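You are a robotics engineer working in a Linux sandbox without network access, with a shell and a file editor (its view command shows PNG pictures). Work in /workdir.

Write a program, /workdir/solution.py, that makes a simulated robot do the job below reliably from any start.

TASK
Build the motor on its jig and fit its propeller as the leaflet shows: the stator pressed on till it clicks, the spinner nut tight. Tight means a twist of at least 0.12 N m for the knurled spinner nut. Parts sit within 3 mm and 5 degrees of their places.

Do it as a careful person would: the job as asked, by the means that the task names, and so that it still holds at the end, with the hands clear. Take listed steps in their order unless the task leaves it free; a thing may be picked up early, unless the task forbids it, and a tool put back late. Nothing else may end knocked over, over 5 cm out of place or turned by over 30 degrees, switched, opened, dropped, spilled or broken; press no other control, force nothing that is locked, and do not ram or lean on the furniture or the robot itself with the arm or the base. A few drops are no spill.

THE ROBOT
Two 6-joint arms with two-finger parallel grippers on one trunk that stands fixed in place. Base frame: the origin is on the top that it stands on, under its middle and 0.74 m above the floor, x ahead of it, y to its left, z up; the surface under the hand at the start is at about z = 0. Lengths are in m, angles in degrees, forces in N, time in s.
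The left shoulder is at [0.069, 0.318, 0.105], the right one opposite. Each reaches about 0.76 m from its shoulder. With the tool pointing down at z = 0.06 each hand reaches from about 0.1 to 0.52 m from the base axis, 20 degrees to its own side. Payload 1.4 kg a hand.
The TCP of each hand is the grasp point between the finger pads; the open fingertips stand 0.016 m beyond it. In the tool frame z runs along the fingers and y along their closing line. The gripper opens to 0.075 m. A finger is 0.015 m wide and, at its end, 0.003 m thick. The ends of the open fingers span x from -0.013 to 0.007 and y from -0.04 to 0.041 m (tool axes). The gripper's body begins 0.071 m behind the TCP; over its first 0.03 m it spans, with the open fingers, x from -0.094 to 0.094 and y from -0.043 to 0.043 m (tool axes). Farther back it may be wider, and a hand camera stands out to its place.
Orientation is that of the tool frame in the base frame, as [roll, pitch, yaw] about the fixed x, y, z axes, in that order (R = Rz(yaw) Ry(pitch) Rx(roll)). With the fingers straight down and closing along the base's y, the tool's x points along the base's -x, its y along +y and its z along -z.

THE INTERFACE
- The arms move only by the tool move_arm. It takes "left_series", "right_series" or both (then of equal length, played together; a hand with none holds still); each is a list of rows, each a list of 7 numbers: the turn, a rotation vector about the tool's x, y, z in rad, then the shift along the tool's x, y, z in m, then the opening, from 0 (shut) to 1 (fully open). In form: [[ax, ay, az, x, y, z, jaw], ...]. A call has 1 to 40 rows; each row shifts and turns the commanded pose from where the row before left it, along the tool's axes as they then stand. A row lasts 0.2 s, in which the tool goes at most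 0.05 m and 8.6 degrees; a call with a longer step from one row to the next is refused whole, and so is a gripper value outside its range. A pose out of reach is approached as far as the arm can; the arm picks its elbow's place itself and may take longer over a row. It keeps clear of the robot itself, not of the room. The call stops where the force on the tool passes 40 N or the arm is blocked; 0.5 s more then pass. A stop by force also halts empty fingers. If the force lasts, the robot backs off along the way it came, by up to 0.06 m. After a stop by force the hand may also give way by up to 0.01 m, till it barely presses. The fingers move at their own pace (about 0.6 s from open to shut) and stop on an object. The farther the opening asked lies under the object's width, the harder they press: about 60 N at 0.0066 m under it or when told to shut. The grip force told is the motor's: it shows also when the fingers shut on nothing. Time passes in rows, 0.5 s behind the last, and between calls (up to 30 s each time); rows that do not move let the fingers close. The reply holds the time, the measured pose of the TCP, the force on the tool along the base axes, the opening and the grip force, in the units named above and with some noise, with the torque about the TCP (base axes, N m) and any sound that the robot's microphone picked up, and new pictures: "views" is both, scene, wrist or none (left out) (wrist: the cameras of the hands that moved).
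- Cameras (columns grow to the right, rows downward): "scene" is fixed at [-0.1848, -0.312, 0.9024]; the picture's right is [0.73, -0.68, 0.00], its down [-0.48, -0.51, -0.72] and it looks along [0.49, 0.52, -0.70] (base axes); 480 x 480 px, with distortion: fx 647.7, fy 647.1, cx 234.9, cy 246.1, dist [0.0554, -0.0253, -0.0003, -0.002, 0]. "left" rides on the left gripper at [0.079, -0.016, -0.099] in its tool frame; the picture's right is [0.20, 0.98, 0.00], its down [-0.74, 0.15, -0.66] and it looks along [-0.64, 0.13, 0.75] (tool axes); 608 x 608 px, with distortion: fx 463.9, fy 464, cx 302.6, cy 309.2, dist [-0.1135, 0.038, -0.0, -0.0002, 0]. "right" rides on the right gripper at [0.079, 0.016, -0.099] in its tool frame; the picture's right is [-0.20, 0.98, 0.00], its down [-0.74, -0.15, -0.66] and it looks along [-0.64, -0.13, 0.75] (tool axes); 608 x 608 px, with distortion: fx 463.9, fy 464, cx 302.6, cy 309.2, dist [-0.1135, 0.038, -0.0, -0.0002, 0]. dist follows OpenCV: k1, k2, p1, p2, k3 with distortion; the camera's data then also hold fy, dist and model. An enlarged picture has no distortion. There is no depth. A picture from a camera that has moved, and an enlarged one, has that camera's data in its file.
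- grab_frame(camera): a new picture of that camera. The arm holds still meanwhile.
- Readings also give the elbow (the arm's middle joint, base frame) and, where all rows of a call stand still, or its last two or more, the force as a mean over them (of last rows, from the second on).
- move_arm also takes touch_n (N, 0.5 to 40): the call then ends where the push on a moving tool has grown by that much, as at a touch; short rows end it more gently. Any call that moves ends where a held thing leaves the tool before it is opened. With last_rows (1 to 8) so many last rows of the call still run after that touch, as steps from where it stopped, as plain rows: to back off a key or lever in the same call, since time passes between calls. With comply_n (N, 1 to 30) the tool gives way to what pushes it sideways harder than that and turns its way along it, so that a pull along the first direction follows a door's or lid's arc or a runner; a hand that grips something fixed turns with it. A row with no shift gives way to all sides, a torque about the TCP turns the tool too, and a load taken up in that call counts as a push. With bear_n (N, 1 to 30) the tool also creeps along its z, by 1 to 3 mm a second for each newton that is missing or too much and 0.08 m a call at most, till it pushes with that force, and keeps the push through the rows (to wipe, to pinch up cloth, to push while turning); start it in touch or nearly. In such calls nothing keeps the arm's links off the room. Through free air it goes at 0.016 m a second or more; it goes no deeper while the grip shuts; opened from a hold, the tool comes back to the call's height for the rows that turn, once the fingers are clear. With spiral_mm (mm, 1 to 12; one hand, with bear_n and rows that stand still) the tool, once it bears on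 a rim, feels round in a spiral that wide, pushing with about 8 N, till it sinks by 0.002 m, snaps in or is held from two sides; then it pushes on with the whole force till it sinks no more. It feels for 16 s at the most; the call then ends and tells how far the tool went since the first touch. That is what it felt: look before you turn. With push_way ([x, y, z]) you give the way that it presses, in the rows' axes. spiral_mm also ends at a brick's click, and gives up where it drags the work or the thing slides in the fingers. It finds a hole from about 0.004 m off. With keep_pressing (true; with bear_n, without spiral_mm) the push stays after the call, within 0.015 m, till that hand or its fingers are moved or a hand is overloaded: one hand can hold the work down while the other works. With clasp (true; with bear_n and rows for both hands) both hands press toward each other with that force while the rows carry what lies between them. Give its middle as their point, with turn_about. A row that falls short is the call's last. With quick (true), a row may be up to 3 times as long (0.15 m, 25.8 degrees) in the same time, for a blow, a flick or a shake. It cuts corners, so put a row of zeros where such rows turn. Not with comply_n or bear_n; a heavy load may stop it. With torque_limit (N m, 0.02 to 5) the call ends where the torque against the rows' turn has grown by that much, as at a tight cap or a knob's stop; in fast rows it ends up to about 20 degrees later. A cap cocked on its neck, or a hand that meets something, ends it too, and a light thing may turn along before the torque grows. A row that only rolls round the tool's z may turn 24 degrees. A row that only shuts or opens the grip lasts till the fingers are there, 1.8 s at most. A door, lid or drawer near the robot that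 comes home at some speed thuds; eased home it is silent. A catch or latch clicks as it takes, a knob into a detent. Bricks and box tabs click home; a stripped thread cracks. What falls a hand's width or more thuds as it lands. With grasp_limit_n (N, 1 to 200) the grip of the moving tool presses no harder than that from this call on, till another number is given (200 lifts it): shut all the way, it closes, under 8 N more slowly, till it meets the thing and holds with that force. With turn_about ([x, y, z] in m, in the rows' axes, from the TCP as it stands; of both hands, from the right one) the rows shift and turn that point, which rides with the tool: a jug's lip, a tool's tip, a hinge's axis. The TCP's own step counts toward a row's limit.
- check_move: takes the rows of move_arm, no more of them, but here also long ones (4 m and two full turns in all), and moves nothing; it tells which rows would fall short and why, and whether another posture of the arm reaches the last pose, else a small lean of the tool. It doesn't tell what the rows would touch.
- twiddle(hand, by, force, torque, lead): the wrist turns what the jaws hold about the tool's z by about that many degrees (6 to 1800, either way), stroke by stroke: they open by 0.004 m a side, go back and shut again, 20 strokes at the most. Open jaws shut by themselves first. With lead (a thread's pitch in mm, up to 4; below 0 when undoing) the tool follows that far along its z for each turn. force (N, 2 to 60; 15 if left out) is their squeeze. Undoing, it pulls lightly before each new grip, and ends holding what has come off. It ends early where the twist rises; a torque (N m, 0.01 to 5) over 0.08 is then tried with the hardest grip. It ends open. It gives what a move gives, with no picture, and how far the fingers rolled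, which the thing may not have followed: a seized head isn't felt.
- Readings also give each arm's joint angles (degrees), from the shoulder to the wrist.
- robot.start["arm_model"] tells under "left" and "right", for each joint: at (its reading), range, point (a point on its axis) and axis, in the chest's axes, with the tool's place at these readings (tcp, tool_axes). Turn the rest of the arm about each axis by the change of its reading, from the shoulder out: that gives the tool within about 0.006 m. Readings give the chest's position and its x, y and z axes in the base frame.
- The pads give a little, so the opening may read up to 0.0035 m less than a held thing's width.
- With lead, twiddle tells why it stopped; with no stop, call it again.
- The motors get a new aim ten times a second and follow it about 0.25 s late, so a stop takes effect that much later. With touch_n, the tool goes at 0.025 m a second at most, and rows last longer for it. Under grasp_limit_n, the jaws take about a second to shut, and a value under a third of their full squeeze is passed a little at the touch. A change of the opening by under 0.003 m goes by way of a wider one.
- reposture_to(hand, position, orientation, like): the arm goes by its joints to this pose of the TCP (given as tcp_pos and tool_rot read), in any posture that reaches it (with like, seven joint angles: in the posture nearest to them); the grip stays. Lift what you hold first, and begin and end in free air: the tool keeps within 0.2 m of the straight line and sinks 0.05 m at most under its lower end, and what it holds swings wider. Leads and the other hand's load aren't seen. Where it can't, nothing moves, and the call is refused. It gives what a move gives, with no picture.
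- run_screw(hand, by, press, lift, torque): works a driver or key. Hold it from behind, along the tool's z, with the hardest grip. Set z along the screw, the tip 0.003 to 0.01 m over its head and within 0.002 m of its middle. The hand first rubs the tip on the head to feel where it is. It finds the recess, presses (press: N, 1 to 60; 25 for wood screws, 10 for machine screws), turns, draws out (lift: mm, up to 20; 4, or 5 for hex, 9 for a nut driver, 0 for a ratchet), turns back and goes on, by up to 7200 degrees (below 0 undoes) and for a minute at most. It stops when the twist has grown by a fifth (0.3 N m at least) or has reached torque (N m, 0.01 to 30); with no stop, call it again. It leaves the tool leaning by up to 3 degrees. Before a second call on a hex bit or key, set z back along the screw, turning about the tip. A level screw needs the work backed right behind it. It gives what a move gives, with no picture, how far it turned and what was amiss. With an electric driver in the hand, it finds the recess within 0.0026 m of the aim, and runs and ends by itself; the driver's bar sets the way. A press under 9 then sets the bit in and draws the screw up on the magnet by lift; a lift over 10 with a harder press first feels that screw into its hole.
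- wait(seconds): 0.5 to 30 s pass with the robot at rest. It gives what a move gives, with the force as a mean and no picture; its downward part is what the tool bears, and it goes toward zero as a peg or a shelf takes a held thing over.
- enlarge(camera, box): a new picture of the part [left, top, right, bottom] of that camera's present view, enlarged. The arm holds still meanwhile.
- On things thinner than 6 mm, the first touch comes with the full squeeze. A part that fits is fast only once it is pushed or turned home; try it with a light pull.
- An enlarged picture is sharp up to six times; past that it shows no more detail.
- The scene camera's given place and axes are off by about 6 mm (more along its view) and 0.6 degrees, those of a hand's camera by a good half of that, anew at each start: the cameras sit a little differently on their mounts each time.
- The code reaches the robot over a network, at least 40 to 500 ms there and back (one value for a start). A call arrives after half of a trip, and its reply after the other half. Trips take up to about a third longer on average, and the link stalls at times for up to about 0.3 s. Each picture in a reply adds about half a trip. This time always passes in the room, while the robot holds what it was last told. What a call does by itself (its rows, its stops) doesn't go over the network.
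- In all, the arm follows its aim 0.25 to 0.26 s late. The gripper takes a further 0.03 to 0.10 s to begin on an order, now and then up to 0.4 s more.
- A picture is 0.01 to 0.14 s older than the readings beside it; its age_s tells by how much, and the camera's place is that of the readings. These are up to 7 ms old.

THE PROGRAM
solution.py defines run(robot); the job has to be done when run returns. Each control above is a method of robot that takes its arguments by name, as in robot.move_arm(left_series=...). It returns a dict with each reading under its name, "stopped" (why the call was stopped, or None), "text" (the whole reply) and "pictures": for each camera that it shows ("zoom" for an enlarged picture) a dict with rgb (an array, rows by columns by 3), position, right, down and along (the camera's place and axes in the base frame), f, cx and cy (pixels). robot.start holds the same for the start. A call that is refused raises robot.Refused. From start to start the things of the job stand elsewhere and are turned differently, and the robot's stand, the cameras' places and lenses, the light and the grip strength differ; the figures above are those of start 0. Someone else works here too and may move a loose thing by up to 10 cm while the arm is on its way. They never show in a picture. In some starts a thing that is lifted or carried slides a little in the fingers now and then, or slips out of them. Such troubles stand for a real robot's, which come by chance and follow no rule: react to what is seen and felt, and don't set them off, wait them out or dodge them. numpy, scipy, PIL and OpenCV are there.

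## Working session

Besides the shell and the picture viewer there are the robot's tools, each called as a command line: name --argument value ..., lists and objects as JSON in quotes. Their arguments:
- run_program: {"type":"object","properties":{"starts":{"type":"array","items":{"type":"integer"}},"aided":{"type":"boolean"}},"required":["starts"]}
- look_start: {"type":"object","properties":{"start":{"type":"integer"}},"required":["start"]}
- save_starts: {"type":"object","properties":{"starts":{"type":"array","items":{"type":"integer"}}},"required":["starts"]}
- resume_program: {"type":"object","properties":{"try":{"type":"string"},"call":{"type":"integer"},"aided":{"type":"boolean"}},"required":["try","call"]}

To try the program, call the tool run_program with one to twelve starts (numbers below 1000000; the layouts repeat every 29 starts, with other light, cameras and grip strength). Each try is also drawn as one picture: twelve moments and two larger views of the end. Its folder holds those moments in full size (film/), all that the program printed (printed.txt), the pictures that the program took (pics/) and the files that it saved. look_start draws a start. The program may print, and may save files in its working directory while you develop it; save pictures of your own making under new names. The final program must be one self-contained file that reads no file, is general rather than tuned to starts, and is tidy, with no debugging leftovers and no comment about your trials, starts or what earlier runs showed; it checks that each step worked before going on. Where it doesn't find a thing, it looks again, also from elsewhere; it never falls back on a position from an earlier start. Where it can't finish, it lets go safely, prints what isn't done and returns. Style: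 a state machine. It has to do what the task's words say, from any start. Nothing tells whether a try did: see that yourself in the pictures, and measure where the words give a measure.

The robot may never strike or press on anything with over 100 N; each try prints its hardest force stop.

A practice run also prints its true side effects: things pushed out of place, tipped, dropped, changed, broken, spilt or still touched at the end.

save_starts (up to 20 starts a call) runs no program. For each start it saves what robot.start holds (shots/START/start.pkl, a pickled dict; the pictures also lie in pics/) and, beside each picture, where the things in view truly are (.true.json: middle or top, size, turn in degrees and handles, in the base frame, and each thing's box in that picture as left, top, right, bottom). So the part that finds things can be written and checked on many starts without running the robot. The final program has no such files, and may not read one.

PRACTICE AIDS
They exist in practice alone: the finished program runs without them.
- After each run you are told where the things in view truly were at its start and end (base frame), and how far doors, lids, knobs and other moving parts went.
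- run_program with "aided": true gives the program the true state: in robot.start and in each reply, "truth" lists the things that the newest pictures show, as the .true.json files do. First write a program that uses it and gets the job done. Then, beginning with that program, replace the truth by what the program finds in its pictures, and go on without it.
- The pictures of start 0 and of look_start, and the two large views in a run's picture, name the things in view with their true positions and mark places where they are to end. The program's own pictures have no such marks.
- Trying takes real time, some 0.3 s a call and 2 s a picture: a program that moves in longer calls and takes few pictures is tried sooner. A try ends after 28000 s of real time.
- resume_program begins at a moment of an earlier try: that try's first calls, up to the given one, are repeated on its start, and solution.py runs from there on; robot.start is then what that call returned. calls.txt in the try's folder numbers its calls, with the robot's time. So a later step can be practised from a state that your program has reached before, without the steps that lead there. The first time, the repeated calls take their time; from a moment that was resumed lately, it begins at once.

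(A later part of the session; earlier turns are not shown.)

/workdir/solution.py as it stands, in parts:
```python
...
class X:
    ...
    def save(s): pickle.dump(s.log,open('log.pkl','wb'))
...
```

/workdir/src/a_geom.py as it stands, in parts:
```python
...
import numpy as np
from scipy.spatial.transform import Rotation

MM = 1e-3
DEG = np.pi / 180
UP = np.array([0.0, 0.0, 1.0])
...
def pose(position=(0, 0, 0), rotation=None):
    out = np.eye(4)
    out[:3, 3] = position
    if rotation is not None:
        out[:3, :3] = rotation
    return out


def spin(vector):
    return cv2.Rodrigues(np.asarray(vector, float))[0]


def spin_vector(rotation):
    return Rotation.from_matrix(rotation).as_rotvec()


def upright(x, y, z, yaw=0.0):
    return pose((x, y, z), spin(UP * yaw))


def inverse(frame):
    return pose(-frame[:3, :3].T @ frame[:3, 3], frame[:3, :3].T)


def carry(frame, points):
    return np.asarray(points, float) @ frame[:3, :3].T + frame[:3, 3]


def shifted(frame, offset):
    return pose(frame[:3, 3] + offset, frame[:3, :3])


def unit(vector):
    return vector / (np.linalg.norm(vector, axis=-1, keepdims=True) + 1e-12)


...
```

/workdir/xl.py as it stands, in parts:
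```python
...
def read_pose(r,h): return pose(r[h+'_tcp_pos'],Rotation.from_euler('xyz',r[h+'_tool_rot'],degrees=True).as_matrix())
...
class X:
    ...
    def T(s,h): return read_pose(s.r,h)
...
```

```bash
cd /workdir; ls runs; for d in $(ls -d runs/* | tail -2); do grep -v "^jig" $d/printed.txt | cut -c1-150 | head -12; stat -c '%y %n' $d/solution.py $d/log.pkl; done
```

```text
002_start0
003_start0
004_start0
005_start0
006_start0
007_start0
007_start2
UNREACHABLE [0.279 0.699 0.09 ] -15.295877340666092
foot t 74.2 p [0.2792 0.6984 0.0558] err [ 0.2 -0.6 -4.2] [-0.3  0.3  0.2] F [2.7, 6.9, 1.9] w 0.0752 
UNREACHABLE [0.279 0.699 0.09 ] -15.295877340666117
bearing t 85.7 p [0.3683 0.508  0.0437] err [ 0.3 -1.  -1.3] [-0.   0.2 -0.3] F [2.2, 0.8, 0.9] w 0.0752 
bearing t 90.7 p [0.3673 0.5084 0.0454] err [-0.7 -0.6  0.4] [ 0.  -0.2  0.2] F [-2.1, -1.5, 0.4] w 0.0752 
bearing t 95.9 p [0.3685 0.5105 0.0454] err [0.5 1.5 0.4] [ 0.2 -0.2  0.1] F [0.0, -0.7, 1.1] w 0.0752 
spacer t 107.4 p [0.3687 0.5599 0.0427] err [ 0.7 -1.1 -2.3] [-0.3  0.4 -0.2] F [-2.4, -1.5, 0.0] w 0.0752 
spacer t 112.4 p [0.3672 0.5609 0.0463] err [-0.8 -0.1  1.3] [ 0.2 -0.1  0. ] F [-1.6, -1.7, -0.7] w 0.0752 
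spacer t 117.8 p [0.368  0.5614 0.0451] err [0.  0.4 0.1] [-0.   0.   0.2] F [2.6, 2.2, 1.3] w 0.0752 
washer t 129.0 p [0.368  0.4568 0.0438] err [ 0.  -0.2 -1.2] [-0.3  0.1 -0.3] F [-0.7, -0.8, 0.5] w 0.0752 
washer t 134.0 p [0.3678 0.4574 0.0453] err [-0.2  0.4  0.3] [ 0.1 -0.   0.1] F [2.2, -1.3, -0.4] w 0.0752 
washer t 139.2 p [0.367  0.4561 0.0432] err [-1.  -0.9 -1.8] [-0.3  0.1  0.1] F [0.6, 0.5, 1.3] w 0.0752 
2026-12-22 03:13:04.880403782 +0000 runs/007_start0/solution.py
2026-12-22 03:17:52.788122224 +0000 runs/007_start0/log.pkl
UNREACHABLE [ 0.3226 -0.0827  0.085 ] -6.392186234430953
UNREACHABLE [ 0.3688 -0.0445  0.12  ] -6.569465188407581
foot t 88.6 p [0.1738 0.0496 0.0604] err [-0.2 -0.4  0.4] [ 0.1 -0.   0.1] F [0.2, -0.7, 1.0] w 0.0753 
foot t 95.6 p [0.1741 0.0514 0.0575] err [ 0.1  1.4 -2.5] [0.3 0.  0.3] F [-0.9, 0.7, 0.1] w 0.0753 
foot t 102.3 p [0.1747 0.0477 0.0711] err [ 0.7 -2.3 11.1] [-0.4  0.  -0.2] F [0.1, 0.6, 1.5] w 0.0753 
bearing t 116.2 p [0.3673 0.1592 0.0437] err [-0.7  0.2 -1.3] [-0.1  0.2 -0.1] F [-1.2, 0.9, 0.0] w 0.0753 
bearing t 123.2 p [0.3678 0.1587 0.0446] err [-0.2 -0.3 -0.4] [-0.   0.   0.1] F [-0.7, 0.1, 1.4] w 0.0753 
bearing t 130.1 p [0.3685 0.1593 0.0441] err [ 0.5  0.3 -0.9] [0.  0.  0.1] F [0.2, -1.2, 1.0] w 0.0753 
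spacer t 142.9 p [0.3665 0.2117 0.0427] err [-1.5  0.7 -2.3] [ 0.3  0.6 -0.2] F [0.7, 0.1, 0.2] w 0.0753 
spacer t 149.8 p [0.3666 0.2115 0.042 ] err [-1.4  0.5 -3. ] [0.2 0.5 0.2] F [-0.4, 0.0, 0.3] w 0.0753 
spacer t 156.6 p [0.3673 0.2113 0.043 ] err [-0.7  0.3 -2. ] [-0.   0.2  0.2] F [2.5, -1.1, 1.5] w 0.0753 
washer t 169.8 p [0.3672 0.1068 0.042 ] err [-0.8 -0.2 -3. ] [ 0.2  0.2 -0. ] F [1.6, -0.9, 0.2] w 0.0753 
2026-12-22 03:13:03.428167133 +0000 runs/007_start2/solution.py
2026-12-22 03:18:43.516124363 +0000 runs/007_start2/log.pkl
```

```bash
cd /workdir
python3 - <<'EOF'
import pickle, numpy as np
from PIL import Image
def sheet(ims,out,cols,scale):
    ims=[Image.fromarray(i).resize((int(i.shape[1]*scale),int(i.shape[0]*scale)),Image.LANCZOS) for i in ims]
    w,h=ims[0].size; M=Image.new('RGB',(w*cols,h*((len(ims)+cols-1)//cols)))
    for k,i in enumerate(ims): M.paste(i,((k%cols)*w,(k//cols)*h))
    M.save(out)
L=pickle.load(open('runs/007_start2/log.pkl','rb'))
z=[e['pics']['zoom']['rgb'] for e in L if 'zoom' in e['pics'] and e['tag']!='tipzoom']
print([e['tag'] for e in L if 'zoom' in e['pics']])
sheet([z[i] for i in (0,4,7,10,12,14,17,19,20)],'v/a.png',3,1.0)
z=[e['pics']['zoom']['rgb'] for e in L if e['tag']=='tipzoom']+[e['pics']['right']['rgb'] for e in L if e['tag']=='jig'][:6:2]
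sheet(z[:3]+z[6:],'v/b.png',3,0.9)
EOF
```

```text
['tipzoom', 'tipzoom', 'tipzoom', 'tipzoom', 'tipzoom', 'tipzoom', 'foot', 'foot', 'foot', 'bearing', 'bearing', 'bearing', 'spacer', 'spacer', 'spacer', 'washer', 'washer', 'washer', 'bell', 'stator', 'stator', 'stator', 'nut', 'nut', 'nut', 'propeller', 'propeller', 'propeller']
```

View /workdir/v/a.png

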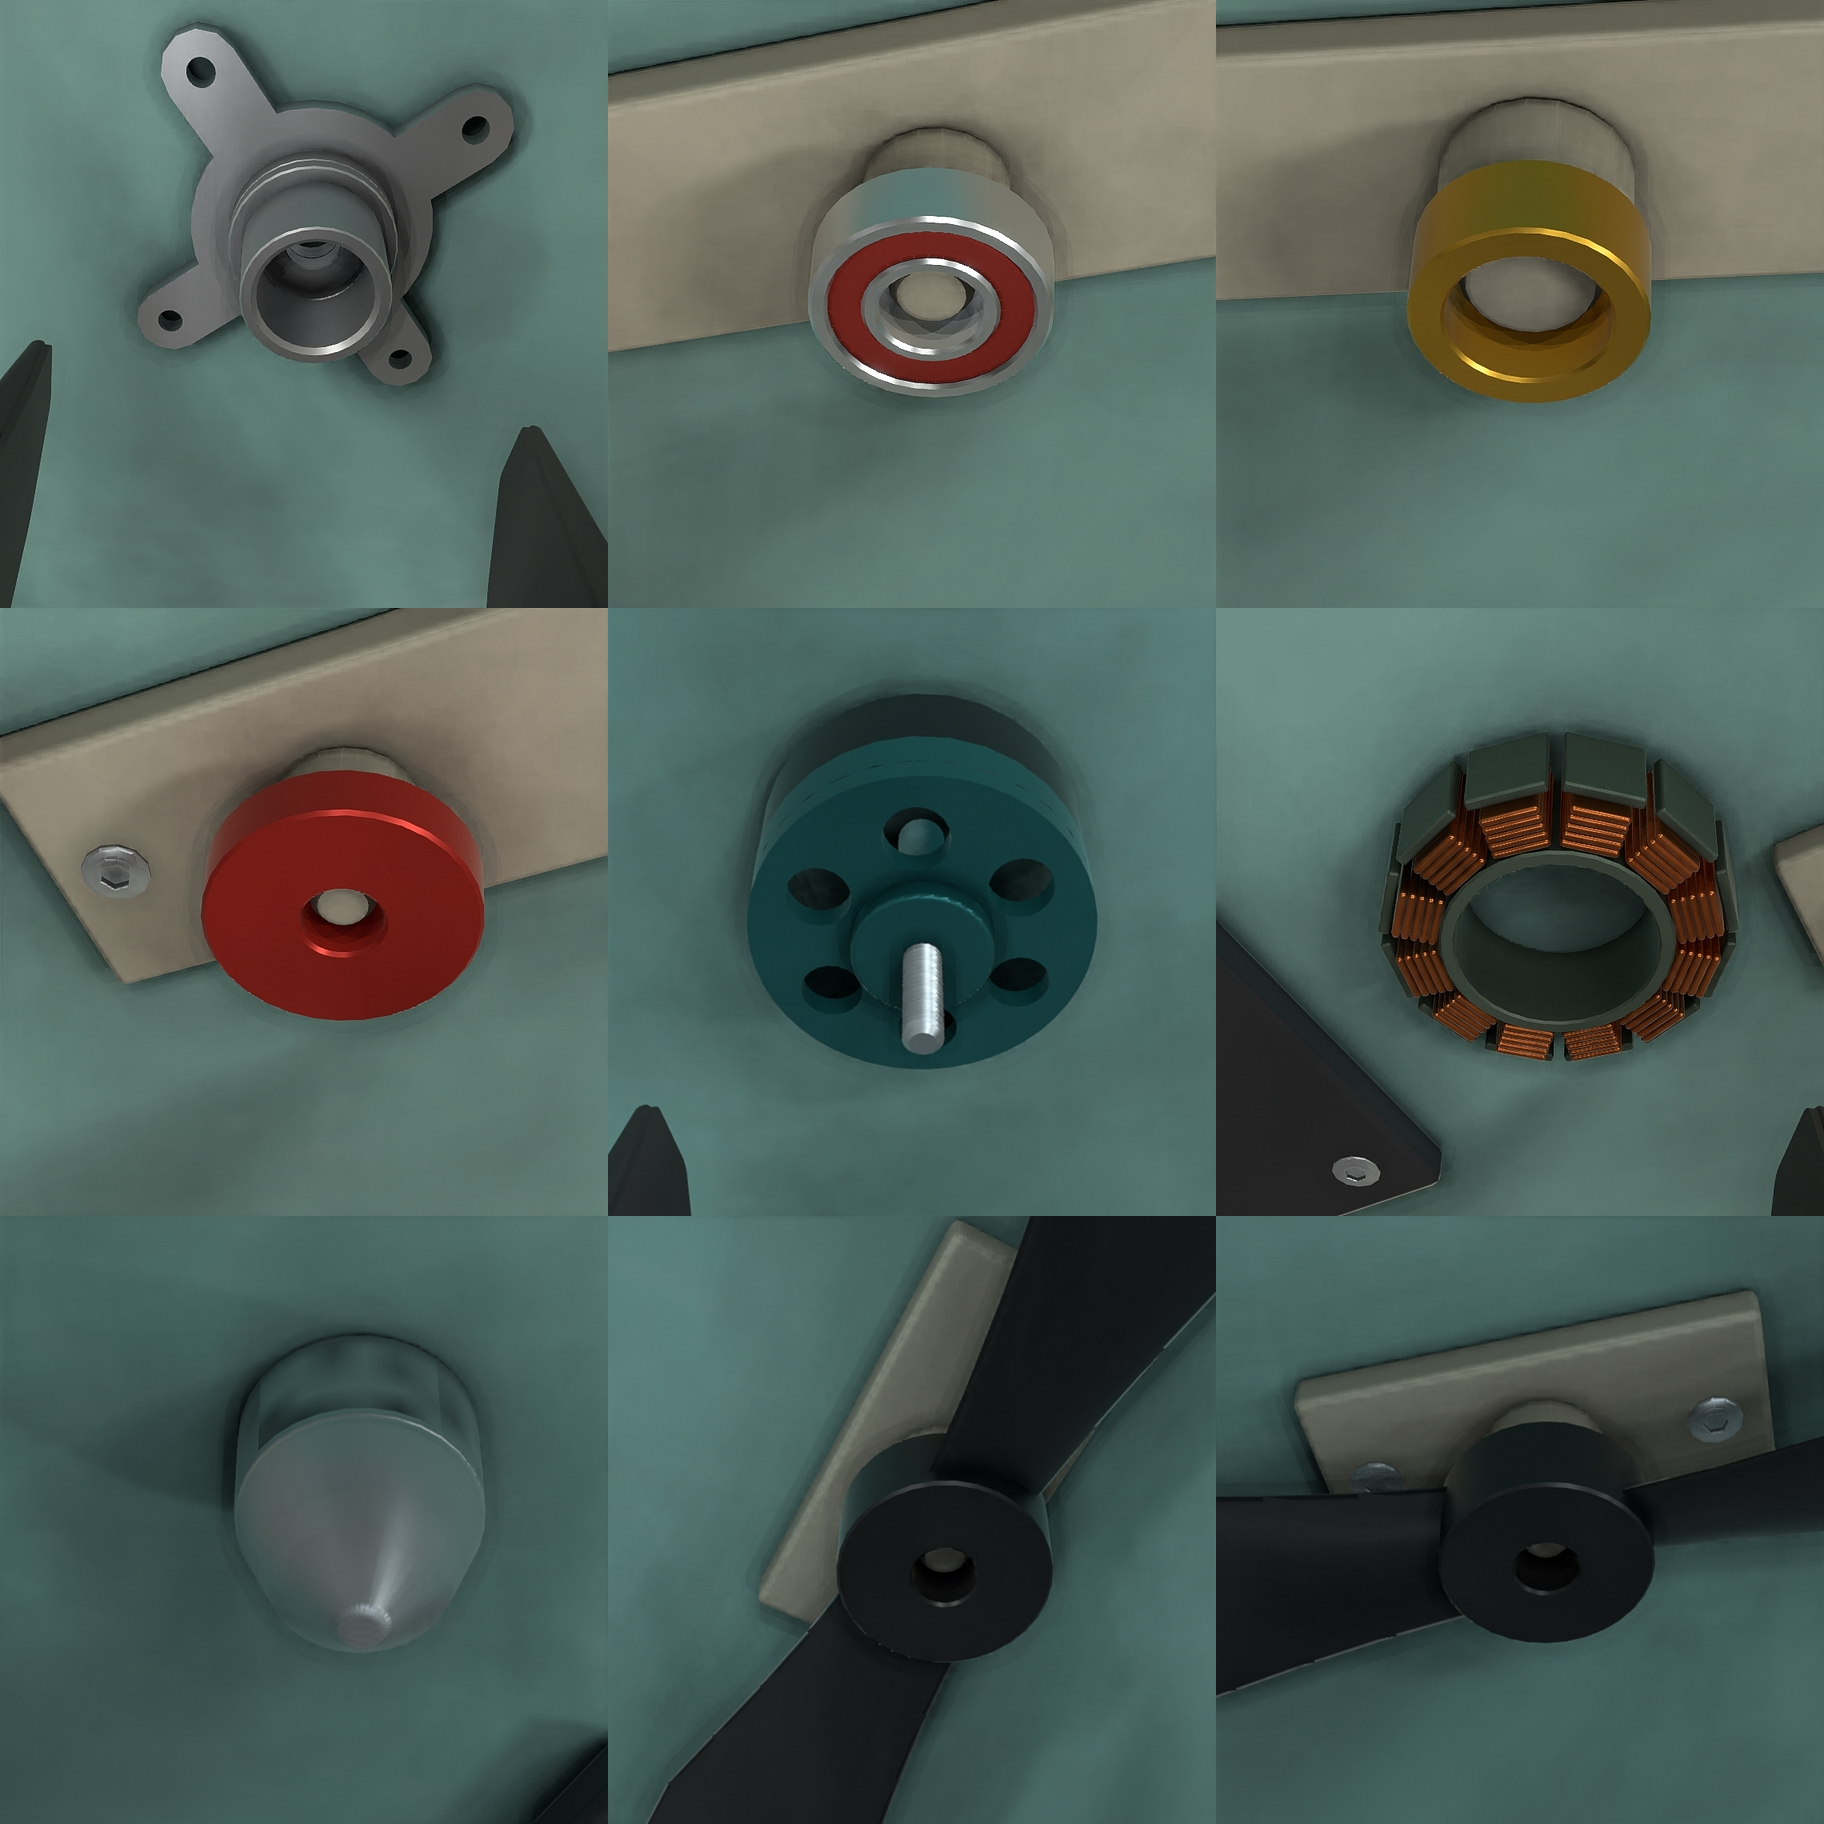

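View /workdir/v/b.png

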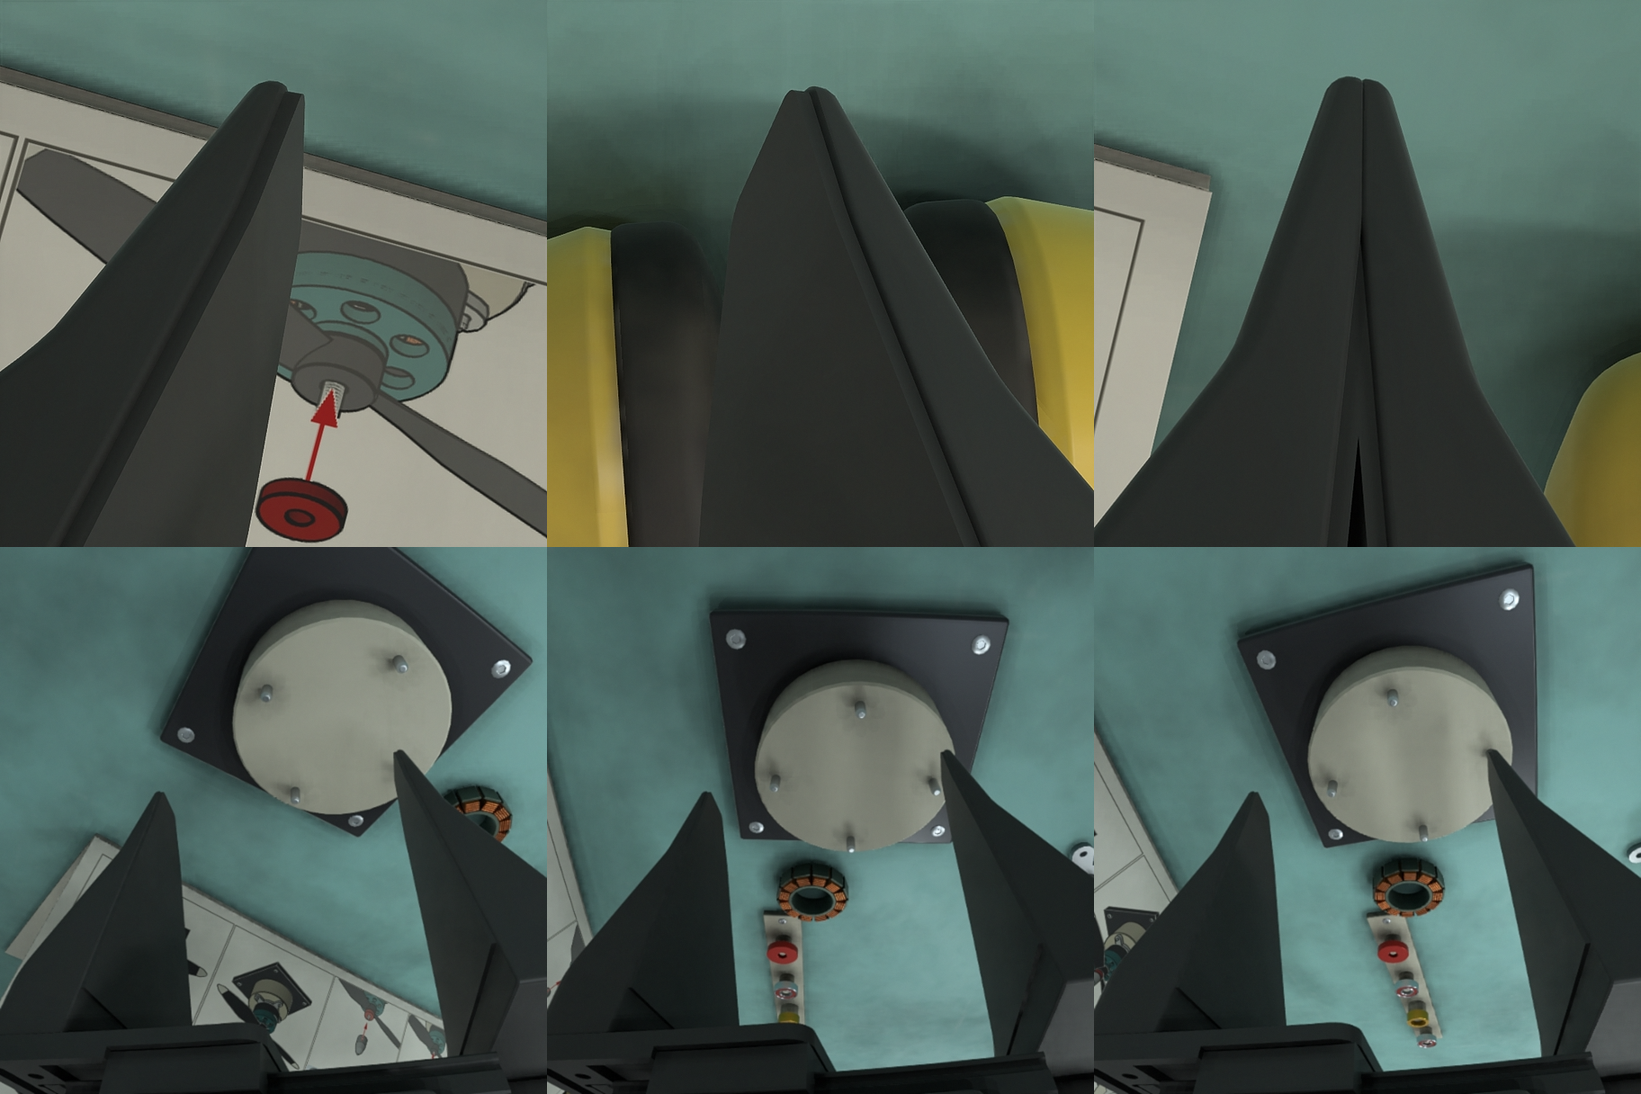

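```bash
cd /workdir && cat > t2.py <<'EOF'
import json, numpy as np
np.set_printoptions(precision=1,suppress=True)
def bp(n,uv,z):
    p=json.load(open(f'runs/003_start0/pics/{n:03d}_zoom.json')); 
    d=np.array(p['along'])+(uv[0]/1.5-p['cx'])/p['f']*np.array(p['right'])+(uv[1]/1.5-p['cy'])/p['f']*np.array(p['down'])
    o=np.array(p['position']); return (o+d*(z*1e-3-o[2])/d[2])*1e3
print('plate',[bp(8,u,8) for u in((35,307),(381,82),(691,325),(342,570))], bp(8,(342,589),0))
print('screws',[bp(8,u,9) for u in((88,301),(377,113),(636,318),(344,524))])
for z in (30,34,38): print('cyl',z,[bp(8,u,z) for u in((193,245),(527,245),(360,123),(360,368))])
print('pin base',[bp(8,u,34) for u in((273,171),(457,176),(260,308),(448,314))],'tops',[bp(8,u,43) for u in((273,150),(457,155),(259,286),(448,292))])
print('rest',[bp(9,(u[0]-720,u[1]),4) for u in((802,288),(1031,107),(1357,384),(1126,578))],[bp(9,(u[0]-720,u[1]),14) for u in((919,305),(1238,305),(1077,303),(1047,303))],[bp(9,(u[0]-720,u[1]),5) for u in((938,210),(1221,457))])
print('strip',[bp(10,(u[0],u[1]-720),5) for u in((74,846),(150,803),(654,1201),(575,1247))],[bp(10,(u[0],u[1]-720),6) for u in((124,832),(597,1210))],'rings',[bp(10,(u[0],u[1]-720),z) for u,z in(((166,826),20),((286,915),22),((410,1021),20),((541,1128),19))])
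print('prop',[bp(11,(u[0]-720,u[1]-720),z) for u,z in(((1060,1047),24),((771,832),19),((1386,1311),19),((973,1060),5),((1090,1151),5),((1008,1048),6))])
EOF
python3 t2.py
```

```text
plate [array([263.1, 357.5,   8. ]), array([381.3, 357.3,   8. ]), array([381.6, 238.6,   8. ]), array([264.3, 239.8,   8. ])] [264.5 240.4   0. ]
screws [array([273.8, 349.1,   9. ]), array([372.2, 348.7,   9. ]), array([372.3, 249.3,   9. ]), array([273.6, 249.6,   9. ])]
cyl 30 [array([294.4, 330.2,  30. ]), array([356.1, 272.6,  30. ]), array([353.5, 333.5,  30. ]), array([298.1, 270.6,  30. ])]
cyl 34 [array([292.2, 327.2,  34. ]), array([353.6, 269.9,  34. ]), array([351.1, 330.5,  34. ]), array([295.9, 268. ,  34. ])]
cyl 38 [array([290. , 324.3,  38. ]), array([351.1, 267.2,  38. ]), array([348.6, 327.5,  38. ]), array([293.7, 265.3,  38. ])]
pin base [array([323.6, 332.9,  34. ]), array([356.8, 299.5,  34. ]), array([290.7, 299.6,  34. ]), array([323.5, 266.3,  34. ])] tops [array([323.1, 331.8,  43. ]), array([356.1, 298.6,  43. ]), array([290.3, 299. ,  43. ]), array([323.1, 265.7,  43. ])]
rest [array([233.4, 150.7,   4. ]), array([292.8, 151.2,   4. ]), array([293. ,  66.7,   4. ]), array([233.8,  66.7,   4. ])] [array([241.8, 128.3,  14. ]), array([284.1,  88.8,  14. ]), array([263.1, 109.1,  14. ]), array([259.1, 112.8,  14. ])] [array([263.2, 145.6,   5. ]), array([263.4,  72.2,   5. ])]
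strip [array([349.7, 639.1,   5. ]), array([375.2, 639.9,   5. ]), array([375.5, 428.7,   5. ]), array([350.8, 429.4,   5. ])] [array([362.3, 633.7,   6. ]), array([362.5, 435. ,   6. ])] rings [array([363.3, 613.4,  20. ]), array([363.6, 561. ,  22. ]), array([363. , 508.8,  20. ]), array([363. , 456.2,  19. ])]
prop [array([383.1,  28.6,  24. ]), array([383.1, 155.4,  19. ]), array([383.4, -98.9,  19. ]), array([370.6,  52. ,   5. ]), array([371.3,   3.4,   5. ]), array([382. ,  46.9,   6. ])]
```

```bash
cd /workdir && cat > src/b_vision.py <<'EOF'

# ---------------------------------------------------------------- pictures

CHANNELS = np.float32([[0.0, 0.0, 0.0], [1 / 3, 1 / 3, 1 / 3], [1.0, -1.0, 0.0], [0.5, 0.5, -1.0]])
ANY, LIGHT, WARM, YELLOW = 0, 1, 2, 3
BINS = 16


class View:
    """A picture with its lens, placed by frame in whatever frame the caller works in."""

    def __init__(self, picture, frame=None):
        self.rgb = np.asarray(picture['rgb'])
        self.size = self.rgb.shape[0]
        self.focal = np.array([picture['f'], picture.get('fy', picture['f'])], float)
        self.centre = np.array([picture['cx'], picture['cy']], float) - 0.5
        self.dist = np.asarray(picture.get('dist', np.zeros(5)), float)
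        if frame is None:
            axes = np.stack([picture['right'], picture['down'], picture['along']], axis=1)
            frame = pose(picture['position'], Rotation.from_matrix(axes).as_matrix())
        self.frame = frame
        self.smooth = cv2.GaussianBlur(self.rgb.astype(np.float32), (0, 0), 0.9)
        self.maps = {}

    @property
    def eye(self):
        return self.frame[:3, 3]

    def project(self, points):
        local = (points - self.eye) @ self.frame[:3, :3]
        flat = np.clip(local[..., :2] / np.maximum(local[..., 2:], 1e-3), -3, 3)
        if self.dist.any():
            k1, k2, p1, p2 = self.dist[:4]
            x, y = flat[..., :1], flat[..., 1:]
            r2 = np.minimum(x * x + y * y, 1.2)
            flat = flat * (1 + r2 * (k1 + k2 * r2) + 2 * p1 * y + 2 * p2 * x) + r2 * np.array([p2, p1])
        return flat * self.focal + self.centre

    def rays(self, pixels):
        flat = (np.asarray(pixels, float) - self.centre) / self.focal
        flat = cv2.undistortPoints(flat.reshape(-1, 1, 2), np.eye(3), self.dist).reshape(flat.shape)
        return np.concatenate([flat, np.ones(flat.shape[:-1] + (1,))], -1) @ self.frame[:3, :3].T

    def on_plane(self, pixels, height):
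        rays = self.rays(pixels)
        return self.eye + rays * ((height - self.eye[2]) / np.minimum(rays[..., 2:], -1e-3))

    def scale(self, point):
        """Pixels per metre at that point."""
        return self.focal[0] / max((point - self.eye) @ self.frame[:3, 2], 0.02)

    def shows(self, pixels, margin=2):
        return np.all((pixels >= margin) & (pixels <= self.size - 1 - margin), axis=-1)

    def colours(self, pixels):
        grid = np.float32(pixels).reshape(-1, pixels.shape[-2], 2)
        out = cv2.remap(self.smooth, grid, None, cv2.INTER_LINEAR, borderMode=cv2.BORDER_REPLICATE)
        return out.reshape(pixels.shape[:-1] + (3,))

    def edge_maps(self, shrink):
        """For each channel and direction, how clearly an edge runs through each pixel."""
        if shrink not in self.maps:
            size = self.size // shrink
            small = cv2.resize(self.smooth[:size * shrink, :size * shrink], (size, size), interpolation=cv2.INTER_AREA)
            level = cv2.blur(small.mean(2), (5, 5)) + 25
            gx, gy = (cv2.Sobel(small, cv2.CV_32F, *way, scale=0.25) / level[..., None] for way in ((1, 0), (0, 1)))
            maps = np.zeros((len(CHANNELS), BINS, size, size), np.uint8)
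            for k in range(BINS // 2):
                c, s = np.cos(2 * np.pi * k / BINS), np.sin(2 * np.pi * k / BINS)
                across, along = np.float32(c) * gx + np.float32(s) * gy, np.float32(c) * gy - np.float32(s) * gx
                for channel in range(len(CHANNELS)):
                    step, slant = response(across, channel), np.abs(response(along, channel))
                    for index, signed in ((k, step), (k + BINS // 2, step if channel == ANY else -step)):
                        clear = np.maximum(signed - 1.5 * slant, 0)
                        maps[channel, index] = 255 * clear / (clear + 0.05)
            self.maps[shrink] = maps
        return self.maps[shrink]


def response(change, channel):
    if channel == ANY:
        return np.sqrt(np.einsum('...i,...i->...', change, change) / 2)
    return change @ CHANNELS[channel]


# ---------------------------------------------------------------- shapes

class Barrel:
    """An upright solid or hollow cylinder that hides what lies behind it."""

    def __init__(self, outer, bottom, top, inner=0.0, at=(0.0, 0.0)):
        self.outer, self.bottom, self.top, self.inner = outer * MM, bottom * MM, top * MM, inner * MM
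        self.at = np.array([*at, 0.0]) * MM

    def hides(self, points, eye):
        start, way = points - self.at, eye - points
        rise = np.where(np.abs(way[:, 2]) < 1e-9, 1e-9, way[:, 2])
        cuts = np.sort([(self.bottom - start[:, 2]) / rise, (self.top - start[:, 2]) / rise], axis=0)
        first, last = np.maximum(cuts[0], 0), np.minimum(cuts[1], 1)
        start, way = start[:, :2], way[:, :2]
        nearest = np.clip(-(start * way).sum(1) / ((way * way).sum(1) + 1e-12), first, last)
        radii = [np.linalg.norm(start + way * t[:, None], axis=1) for t in (nearest, first, last)]
        return (last > first) & (radii[0] < self.outer) & (np.maximum(radii[1], radii[2]) > self.inner)


class Hull:
    """A convex solid that hides what lies behind it."""

    def __init__(self, corners):
        self.planes = np.unique(np.round(ConvexHull(np.asarray(corners, float) * MM).equations, 7), axis=0)

    def hides(self, points, eye):
        height = points @ self.planes[:, :3].T + self.planes[:, 3]
        rate = (eye - points) @ self.planes[:, :3].T
        cut = -height / np.where(np.abs(rate) < 1e-12, 1e-12, rate)
        return np.where(rate < 0, cut, 0).max(1).clip(0) < np.where(rate >= 0, cut, 1).min(1).clip(None, 1)


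def block(xs, ys, zs):
    return Hull([(x, y, z) for x in xs for y in ys for z in zs])


class Shape:
    """The edges, solids and coloured faces of a thing. It is built in millimetres.

    An edge's channel names what is stronger on its inner side; below zero, on its outer side.
    """

    def __init__(self, pitch, symmetry=0.0):
        self.pitch, self.symmetry = pitch, symmetry
        self.edges, self.flanks, self.solids, self.faces = [], [], [], []

    def edge(self, points, tangents, outward, channel, weight):
        rows = np.broadcast_arrays(points * MM, tangents, outward, np.array([[channel, weight, 0.0]]))
        self.edges.append(np.concatenate(rows, axis=1))
        return self

    def circle(self, radius, height, channel=ANY, at=(0.0, 0.0), arc=(0, 360), weight=1.0):
        span = (arc[1] - arc[0]) * DEG
        count = int(max(radius * span / self.pitch, 2 * span))
        angle = arc[0] * DEG + span * (np.arange(count) + 0.5) / count
        outward = np.stack([np.cos(angle), np.sin(angle), 0 * angle], axis=1)
        return self.edge(outward * radius + (*at, height), np.cross(UP, outward), outward, channel, weight)

    def line(self, start, end, channel=ANY, outward=None, weight=1.0):
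        start, end = np.array(start, float), np.array(end, float)
        count = int(max(np.linalg.norm(end - start) / self.pitch, 2))
        points = start + (end - start) * ((np.arange(count) + 0.5) / count)[:, None]
        tangent = unit(end - start)
        return self.edge(points, tangent, np.cross(tangent, UP) if outward is None else outward, channel, weight)

    def outline(self, corners, height, channel=ANY, weight=1.0):
        for start, end in zip(corners, [*corners[1:], corners[0]]):
            self.line((*start, height), (*end, height), channel, weight=weight)
        return self

    def flank(self, low, high, channel=ANY, at=(0.0, 0.0), weight=1.0):
        """The two sides of a cone or cylinder between two (radius, height) pairs."""
        self.flanks.append((np.array([low, high]) * MM, np.array([*at, 0.0]) * MM, channel, weight))
        return self

    def solid(self, *solids):
        self.solids += solids
        return self

    def face(self, paint, radius, height, count=16, at=(0.0, 0.0), phase=0.0):
        angle = phase * DEG + np.arange(count) * 2 * np.pi / count
        ring = np.stack([np.cos(angle), np.sin(angle), 0 * angle], axis=1)
        self.faces.append((paint, (ring * radius + (*at, height)) * MM))
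        return self

    def hides(self, points, eye):
        hidden = np.zeros(len(points), bool)
        for solid in self.solids:
            hidden |= solid.hides(points, eye)
        return hidden

    def edges_from(self, eye):
        """Rows of point, tangent, outward way, channel and weight, with the flanks as seen from eye."""
        rows = list(self.edges)
        for ((r0, z0), (r1, z1)), at, channel, weight in self.flanks:
            offset = eye - at
            apart = (r0 + (r1 - r0) * (offset[2] - z0) / (z1 - z0)) / max(np.hypot(offset[0], offset[1]), 1e-6)
            if abs(apart) < 0.95:
                count = int(max((z1 - z0) / MM / self.pitch, 2))
                along = ((np.arange(count) + 0.5) / count)[:, None]
                for angle in np.arctan2(offset[1], offset[0]) + np.arccos(apart) * np.array([-1, 1]):
                    outward = np.array([np.cos(angle), np.sin(angle), 0.0])
                    start, end = at + outward * r0 + UP * z0, at + outward * r1 + UP * z1
                    parts = start + (end - start) * along, unit(end - start), outward, np.array([channel, weight, 0.0])
                    rows.append(np.concatenate(np.broadcast_arrays(*parts), axis=1))
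        return np.concatenate(rows)


def hidden_by(screens, points, eye):
    """Which points are out of sight behind the (shape, frame) pairs."""
    hidden = np.zeros(len(points), bool)
    for shape, frame in screens:
        back = inverse(frame)
        hidden |= shape.hides(carry(back, points), carry(back, eye))
    return hidden


class Trace:
    """The edge points of a shape that a view should show, and how they lie in the picture."""

    def __init__(self, view, shape, frame, screens=(), margin=3):
        rows = shape.edges_from(carry(inverse(frame), view.eye))
        points = carry(frame, rows[:, :3])
        pixels = view.project(points)
        lifted = points + 0.4 * MM * unit(view.eye - points)
        facing = ~hidden_by([(shape, frame)], lifted, view.eye)
        keep = facing & view.shows(pixels, margin) & ~hidden_by(screens, lifted, view.eye)
        self.share = rows[keep, 10].sum() / max(rows[facing, 10].sum(), 1e-6)
        rows, self.points, self.pixels = rows[keep], points[keep], pixels[keep]
        self.local, self.channel, self.weight = rows[:, :3], rows[:, 9].astype(int), rows[:, 10]
        self.along = unit(view.project(self.points + 1e-5 * rows[:, 3:6] @ frame[:3, :3].T) - self.pixels)
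        outward = view.project(self.points + 1e-5 * rows[:, 6:9] @ frame[:3, :3].T) - self.pixels
        normal = self.along[:, ::-1] * (1, -1)
        flip = ((normal * outward).sum(1) > 0) == (self.channel >= 0)
        self.normal = np.where(flip[:, None], -normal, normal)
        self.channel = np.abs(self.channel)

    def search(self, view, reach):
        """Offset in pixels along each normal to the likeliest edge within reach, and its clearness."""
        stride = max(1.0, reach / 10)
        steps = np.arange(-np.ceil(reach / stride) - 2, np.ceil(reach / stride) + 3) * stride
        line = self.pixels[:, None] + self.normal[:, None] * steps[None, :, None]
        profile = sum(view.colours(line + side * self.along[:, None]) for side in (-1.5, 0, 1.5)) / 3
        change = (profile[:, 2:] - profile[:, :-2]) / (profile.mean((1, 2)) + 25)[:, None, None]
        strength = np.zeros(change.shape[:2])
        for channel in np.unique(self.channel):
            strength[self.channel == channel] = response(change[self.channel == channel], channel)
        before, middle, after = strength[:, :-2], strength[:, 1:-1], strength[:, 2:]
        peak = (middle >= before) & (middle > after) & (middle > 0.012)
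        offsets = steps[2:-2] + stride * 0.5 * (after - before) / np.maximum(2 * middle - before - after, 1e-6)
        clear = np.where(peak, middle / (np.abs(middle) + 0.05), 0)
        best = (clear * np.exp(-0.5 * (np.clip(offsets / reach, -9, 9) / 0.7) ** 2)).argmax(1)
        rows = np.arange(len(best))
        return np.where(peak[rows, best], offsets[rows, best], 0), clear[rows, best]


def scan(view, shape, frames, offsets, screens=(), grain=1.0 * MM):
    """Try each frame at each offset against the picture's edges; gives the best score and frame."""
    shrink = int(np.clip(round(grain * view.scale(frames[0][:3, 3])), 1, 16))
    maps = view.edge_maps(shrink)
    best = (0.0, frames[0])
    for frame in frames:
        trace = Trace(view, shape, frame, screens, margin=-20)
        if len(trace.points) < 12:
            continue
        pick = np.unique(np.linspace(0, len(trace.points) - 1, 140).astype(int))
        way = np.round(np.arctan2(trace.normal[pick, 1], trace.normal[pick, 0]) * BINS / (2 * np.pi)).astype(int) % BINS
        pixels = view.project(np.float32(trace.points[pick][None] + offsets[:, None]))
        cells = np.clip(((pixels + 0.5) / shrink).astype(int), 0, maps.shape[-1] - 1)
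        found = maps[trace.channel[pick], way, cells[..., 1], cells[..., 0]] * view.shows(pixels)
        scores = found @ trace.weight[pick] / (255 * trace.weight[pick].sum())
        if scores.max() > best[0]:
            best = (scores.max(), shifted(frame, offsets[scores.argmax()]))
    return best


def lattice(reach, step, heights=(0.0,)):
    ticks = np.arange(-np.ceil(reach / step), np.ceil(reach / step) + 1) * step
    return np.array([(x, y, z) for x in ticks for y in ticks for z in heights if np.hypot(x, y) <= reach + step])


def nudged(frame, step):
    return pose(frame[:3, 3] + step[:3], spin(step[3:]) @ frame[:3, :3])


def fit(views, shape, frame, slack, screens=(), reach=1.5 * MM, prior=None):
    """Move frame till the shape's edges lie on the pictures' edges.

    slack is how far it is expected to differ from prior: three shifts and three turns.
    Gives the frame, the share of its visible edges that were found, and the share that is visible.
    """
    prior = frame if prior is None else prior
    stiffness = 1 / np.asarray(slack, float) ** 2
    support = share = 0.0
    for shrink in (1.0, 0.7, 0.5, 0.35, 0.25, 0.2):
        rows = []
        for view in views:
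            trace = Trace(view, shape, frame, screens)
            if len(trace.points) >= 8:
                span = max(reach * shrink * view.scale(frame[:3, 3]), 2.5)
                offsets, clear = trace.search(view, span)
                rows.append((view, trace, trace.pixels + trace.normal * offsets[:, None], clear, span))
        if not rows:
            return frame, 0.0, 0.0
        for _ in range(3):
            drift = np.concatenate([frame[:3, 3] - prior[:3, 3], spin_vector(frame[:3, :3] @ prior[:3, :3].T)])
            normal, pull, found = np.diag(stiffness), -stiffness * drift, []
            for view, trace, targets, clear, span in rows:
                points = carry(frame, trace.local)
                pixels = view.project(points)
                miss = ((targets - pixels) * trace.normal).sum(1)
                slope = ((view.project(points + 1e-5 * np.eye(3)[:, None]) - pixels) * trace.normal).sum(2).T / 1e-5
                slope = np.concatenate([slope, np.cross(points - frame[:3, 3], slope)], axis=1)
                weight = trace.weight * clear / (1 + (miss / (0.3 * span)) ** 2) ** 2
                weight = weight * min(1.0, 60 / len(miss)) / (0.25 * span) ** 2
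                normal, pull = normal + (slope.T * weight) @ slope, pull + (slope.T * weight) @ miss
                found.append(np.average((np.abs(miss) < 0.6 * span) & (clear > 0.3), weights=trace.weight))
            frame = nudged(frame, np.linalg.solve(normal, pull))
        support, share = float(np.mean(found)), max(row[1].share for row in rows)
    return frame, support, share

EOF
sed -i 's/^from scipy.spatial.transform import Rotation/from scipy.spatial import ConvexHull\nfrom scipy.spatial.transform import Rotation/' src/a_geom.py
cat > dev.py <<'EOF'
import pickle, sys, time, json, glob
from PIL import Image
for f in sorted(glob.glob('/workdir/src/[a-c]_*.py')): exec(open(f).read())
exec(open('/workdir/xl.py').read())
def sheet(ims,out,cols,scale=1.0):
    ims=[Image.fromarray(i).resize((int(608*scale),int(608*scale*i.shape[0]/i.shape[1])),Image.LANCZOS) for i in ims]
    w=ims[0].width; h=max(i.height for i in ims); M=Image.new('RGB',(w*cols,h*((len(ims)+cols-1)//cols)))
    for k,i in enumerate(ims): M.paste(i,((k%cols)*w,(k//cols)*h))
    M.save(out)
def draw(view,items,screens=(),text='',gain=1.0,up=1):
    im=np.clip(view.rgb*gain,0,255).astype(np.uint8)
    if up>1: im=cv2.resize(im,None,fx=up,fy=up,interpolation=cv2.INTER_CUBIC)
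    for k,(shape,frame) in enumerate(items):
        t=Trace(view,shape,frame,screens)
        for p in t.pixels: cv2.circle(im,tuple(int(round(c*16)) for c in (p+0.5)*up-0.5),14,[(255,0,255),(0,255,0),(0,200,255),(255,255,0)][k%4],-1,cv2.LINE_AA,4)
    cv2.putText(im,text,(5,18),0,0.6,(255,255,255),2)
    return im
def load(run): return pickle.load(open(f'/workdir/runs/{run}/log.pkl','rb'))
def pic_of(e): return list(e['pics'].values())[0]
def calibrate(make,params,free,data,reach=0.5e-3,rounds=4,slack=(.02,.02,.02,.1,.1,.1),verbose=True):
    """data: list of [view, frame, screens]; joint LS over shape parameters and poses."""
    params=dict(params)
    for it in range(rounds):
        shape=make(**params); H=np.zeros((len(free),)*2); g=np.zeros(len(free)); res=[]
        alts=[make(**{**params,k:params[k]+0.002}) for k in free]
        for d in data:
            view,frame,screens=d
            sl=np.array(slack); 
            frame,sup,_=fit([view],shape,frame,sl,screens,reach=reach*2); d[1]=frame
            t=Trace(view,shape,frame,screens)
            if len(t.points)<10: continue
            span=max(2.5,reach*view.scale(frame[:3,3])*(1 if it<rounds-2 else .5)); off,clear=t.search(view,span)
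            eye=carry(inverse(frame),view.eye); base=shape.edges_from(eye)[:,:3]
            idx=np.array([np.argmin(np.abs(base-l).sum(1)) for l in t.local])
            S=((view.project(t.points+1e-5*np.eye(3)[:,None])-t.pixels)*t.normal).sum(2).T/1e-5
            Jp=np.concatenate([S,np.cross(t.points-frame[:3,3],S)],1)
            cols=[]
            for a in alts:
                b=a.edges_from(eye)[:,:3]
                if len(b)!=len(base): b=base
                cols.append((S*((b[idx]-base[idx])@frame[:3,:3].T)).sum(1)/0.002)
            Js=np.stack(cols,1); w=clear/(1+(off/(0.5*span))**2)**2
            A=(Jp.T*w)@Jp+np.diag(1/sl**2)*0.1; B=(Jp.T*w)@Js; Ai=np.linalg.inv(A)
            H+=(Js.T*w)@Js-B.T@Ai@B; g+=(Js.T*w)@off-B.T@Ai@((Jp.T*w)@off); res.append(np.median(np.abs(off[clear>0.3])))
        step=np.linalg.solve(H+np.eye(len(free))*3,g)
        for k,s in zip(free,step): params[k]+=s
    sd=np.sqrt(np.diag(np.linalg.inv(H+np.eye(len(free))*1e-3)))
    if verbose: print('  '.join(f'{k}={params[k]:.2f}({s:.2f})' for k,s in zip(free,sd)),'med px',np.round(np.mean(res),2))
    return params
EOF
cat > t3.py <<'EOF'
exec(open('dev.py').read())
def jig(a=59,t=8,R=42,h=34,s=49.5,sr=3.5,sz=8.5,p=33,pr=1.75,ph=43,ab=59,Rb=42,ch=0.6):
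    j=Shape(3.0,np.pi/2)
    sq=lambda a:[(a,-a),(a,a),(-a,a),(-a,-a)]
    j.outline(sq(a),t,-LIGHT).outline(sq(ab),0,-LIGHT).circle(R,h-ch,ANY).circle(Rb,t,LIGHT).flank((R,t+2),(R,h-2),LIGHT)
    j.solid(Barrel(R-.2,t,h-ch),block((-a+.3,a-.3),(-a+.3,a-.3),(0,t-.1)))
    for x,y in sq(s): j.circle(sr,sz,LIGHT,at=(x,y))
    for x,y in((p,0),(0,p),(-p,0),(0,-p)): j.flank((pr,h+1),(pr,ph-2),-LIGHT,at=(x,y),weight=2)
    return j
def fingers(w):
    f=Shape(1)
    for s in(-1,1):
        f.solid(Hull([(x,s*(w/2+y),z) for x,y,z in [(9,-1.5,19),(-9,-1.5,19),(9,5,19),(-9,5,19),(25,-1.5,-70),(-60,-1.5,-70),(25,32,-70),(-60,32,-70)]]))
    f.solid(block((-100,32),(-100,100),(-110,-66)))
    return f
ims=[];data=[]
for run,c in(('007_start0',(.328,.3,0)),('007_start2',(.328,-.05,0))):
  for e in load(run):
    if e['tag']!='jig': continue
    v=View(pic_of(e)); T=read_pose(e['state'],e['hand']); scr=[(fingers(75),T)]
    t0=time.time(); sc,F=scan(v,jig(),[upright(*c,y*DEG) for y in(-4,0,4)],lattice(.024,.002,(-.016,-.008,0,.008,.016)),scr,grain=2e-3); t1=time.time()
    F,sup,sh=fit([v],jig(),F,(.02,.02,.02,.1,.1,.1),scr,reach=6e-3)
    F,sup,sh=fit([v],jig(),F,(.02,.02,.02,.1,.1,.1),scr,reach=2e-3)
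    print(run,round(sc,2),round(sup,2),round(sh,2),np.round((F[:3,3]-c)*1e3,1),np.round(spin_vector(F[:3,:3])/DEG,2),round(t1-t0,2),round(time.time()-t1,2))
    data.append([v,F,scr]); 
P=dict(a=59,t=8,R=42,h=34,s=49.5,sr=3.5,sz=8.5,p=33,pr=1.75,ab=59,Rb=42)
P=calibrate(jig,P,[k for k in P if k!='R'],data,reach=1.5e-3,rounds=6)
sheet([draw(v,[(jig(**P),F)],scr,up=2) for v,F,scr in (data[1],data[20])],'v/a.png',2,1.5)
EOF
python3 t3.py
```

```text
007_start0 0.65 0.83 0.79 [0.2 4.3 5.1] [ 1.46  1.54 -3.89] 0.13 0.03
007_start0 0.66 0.83 0.85 [-1.8  3.   4.8] [ 1.68  1.95 -4.25] 0.09 0.03
007_start0 0.67 0.83 0.93 [-2.6  3.2  3.5] [ 2.13  2.01 -3.88] 0.09 0.03
007_start0 0.57 0.83 0.91 [-2.9  2.5  2.8] [ 1.9   1.49 -3.97] 0.09 0.03
007_start0 0.67 0.81 0.92 [-2.1  2.5  4.1] [ 2.08  2.15 -4.24] 0.09 0.03
007_start0 0.63 0.84 0.78 [0.3 2.8 4.8] [ 1.48  1.41 -4.16] 0.09 0.03
007_start0 0.68 0.85 0.78 [2.3 3.8 5.6] [ 2.02  0.7  -4.13] 0.09 0.03
007_start0 0.69 0.88 0.84 [3.1 2.3 6. ] [ 2.46  1.29 -4.1 ] 0.09 0.03
007_start0 0.64 0.91 0.66 [3.5 1.2 5.9] [ 1.86  1.03 -4.33] 0.1 0.03
007_start0 0.68 0.85 0.81 [3.  4.2 5.7] [ 2.43  1.16 -4.09] 0.1 0.03
007_start0 0.64 0.84 0.76 [-0.   3.1  5.2] [ 1.52  1.57 -4.06] 0.09 0.03
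007_start0 0.56 0.85 0.71 [0.8 4.6 4.1] [ 2.2   0.64 -3.43] 0.09 0.03
007_start0 0.73 0.91 0.34 [-0.4  9.   5.3] [ 2.36  1.42 -3.81] 0.09 0.03
007_start0 0.76 0.83 0.86 [-1.4  1.9  6.3] [ 0.32  2.36 -4.44] 0.1 0.03
007_start0 0.73 0.92 0.55 [-0.4  7.2  6.3] [ 1.43  1.19 -4.37] 0.09 0.03
007_start0 0.6 0.77 0.83 [-2.3  6.5  4.6] [ 3.48  2.38 -2.81] 0.09 0.03
007_start0 0.59 0.86 0.58 [2.6 5.5 4. ] [ 3.08  0.55 -3.46] 0.09 0.03
007_start2 0.68 0.8 0.8 [-5.3  2.7  6.8] [ 0.58  1.85 -2.34] 0.12 0.03
007_start2 0.62 0.85 0.88 [-6.   1.7  6.3] [ 1.6   2.   -2.24] 0.09 0.03
007_start2 0.58 0.78 0.87 [-5.9 -0.2  5.4] [ 1.37  1.63 -2.38] 0.09 0.03
007_start2 0.55 0.7 0.91 [-4.6 -3.8  6.2] [ 0.41  1.05 -2.58] 0.09 0.03
007_start2 0.65 0.82 0.86 [-5.1 -1.3  5.2] [ 1.42  1.89 -2.68] 0.09 0.03
007_start2 0.69 0.8 0.81 [-4.7  1.   7.1] [ 0.41  1.76 -2.61] 0.1 0.03
007_start2 0.67 0.89 0.67 [-1.5  3.5  6.5] [ 1.02  0.9  -2.68] 0.09 0.03
007_start2 0.67 0.86 0.75 [1.1 4.1 6.7] [ 1.72  1.13 -2.86] 0.09 0.03
007_start2 0.63 0.87 0.8 [2.9 3.  6.8] [ 1.73  1.28 -2.61] 0.09 0.03
007_start2 0.63 0.88 0.71 [-1.5  5.   6.1] [ 1.29  0.92 -2.29] 0.1 0.03
007_start2 0.69 0.79 0.8 [-5.9  2.8  6.7] [ 0.49  1.95 -2.22] 0.09 0.03
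007_start2 0.65 0.77 0.75 [-5.   3.8  5.4] [ 1.45  1.63 -1.73] 0.09 0.03
007_start2 0.7 0.93 0.39 [-6.6  5.6  6. ] [ 1.27  1.65 -2.36] 0.09 0.03
007_start2 0.56 0.82 0.82 [-6.4  0.9  5.8] [ 1.78  2.53 -2.17] 0.1 0.03
007_start2 0.59 0.9 0.56 [-1.8  5.6  5.7] [ 1.67  1.63 -2.29] 0.1 0.03
a=59.82(0.02)  t=0.01(0.04)  h=28.30(0.05)  s=49.54(0.02)  sr=3.86(0.02)  sz=2.05(0.05)  p=33.03(0.03)  pr=2.10(0.02)  ab=59.82(0.02)  Rb=40.95(31.62) med px 0.14
```

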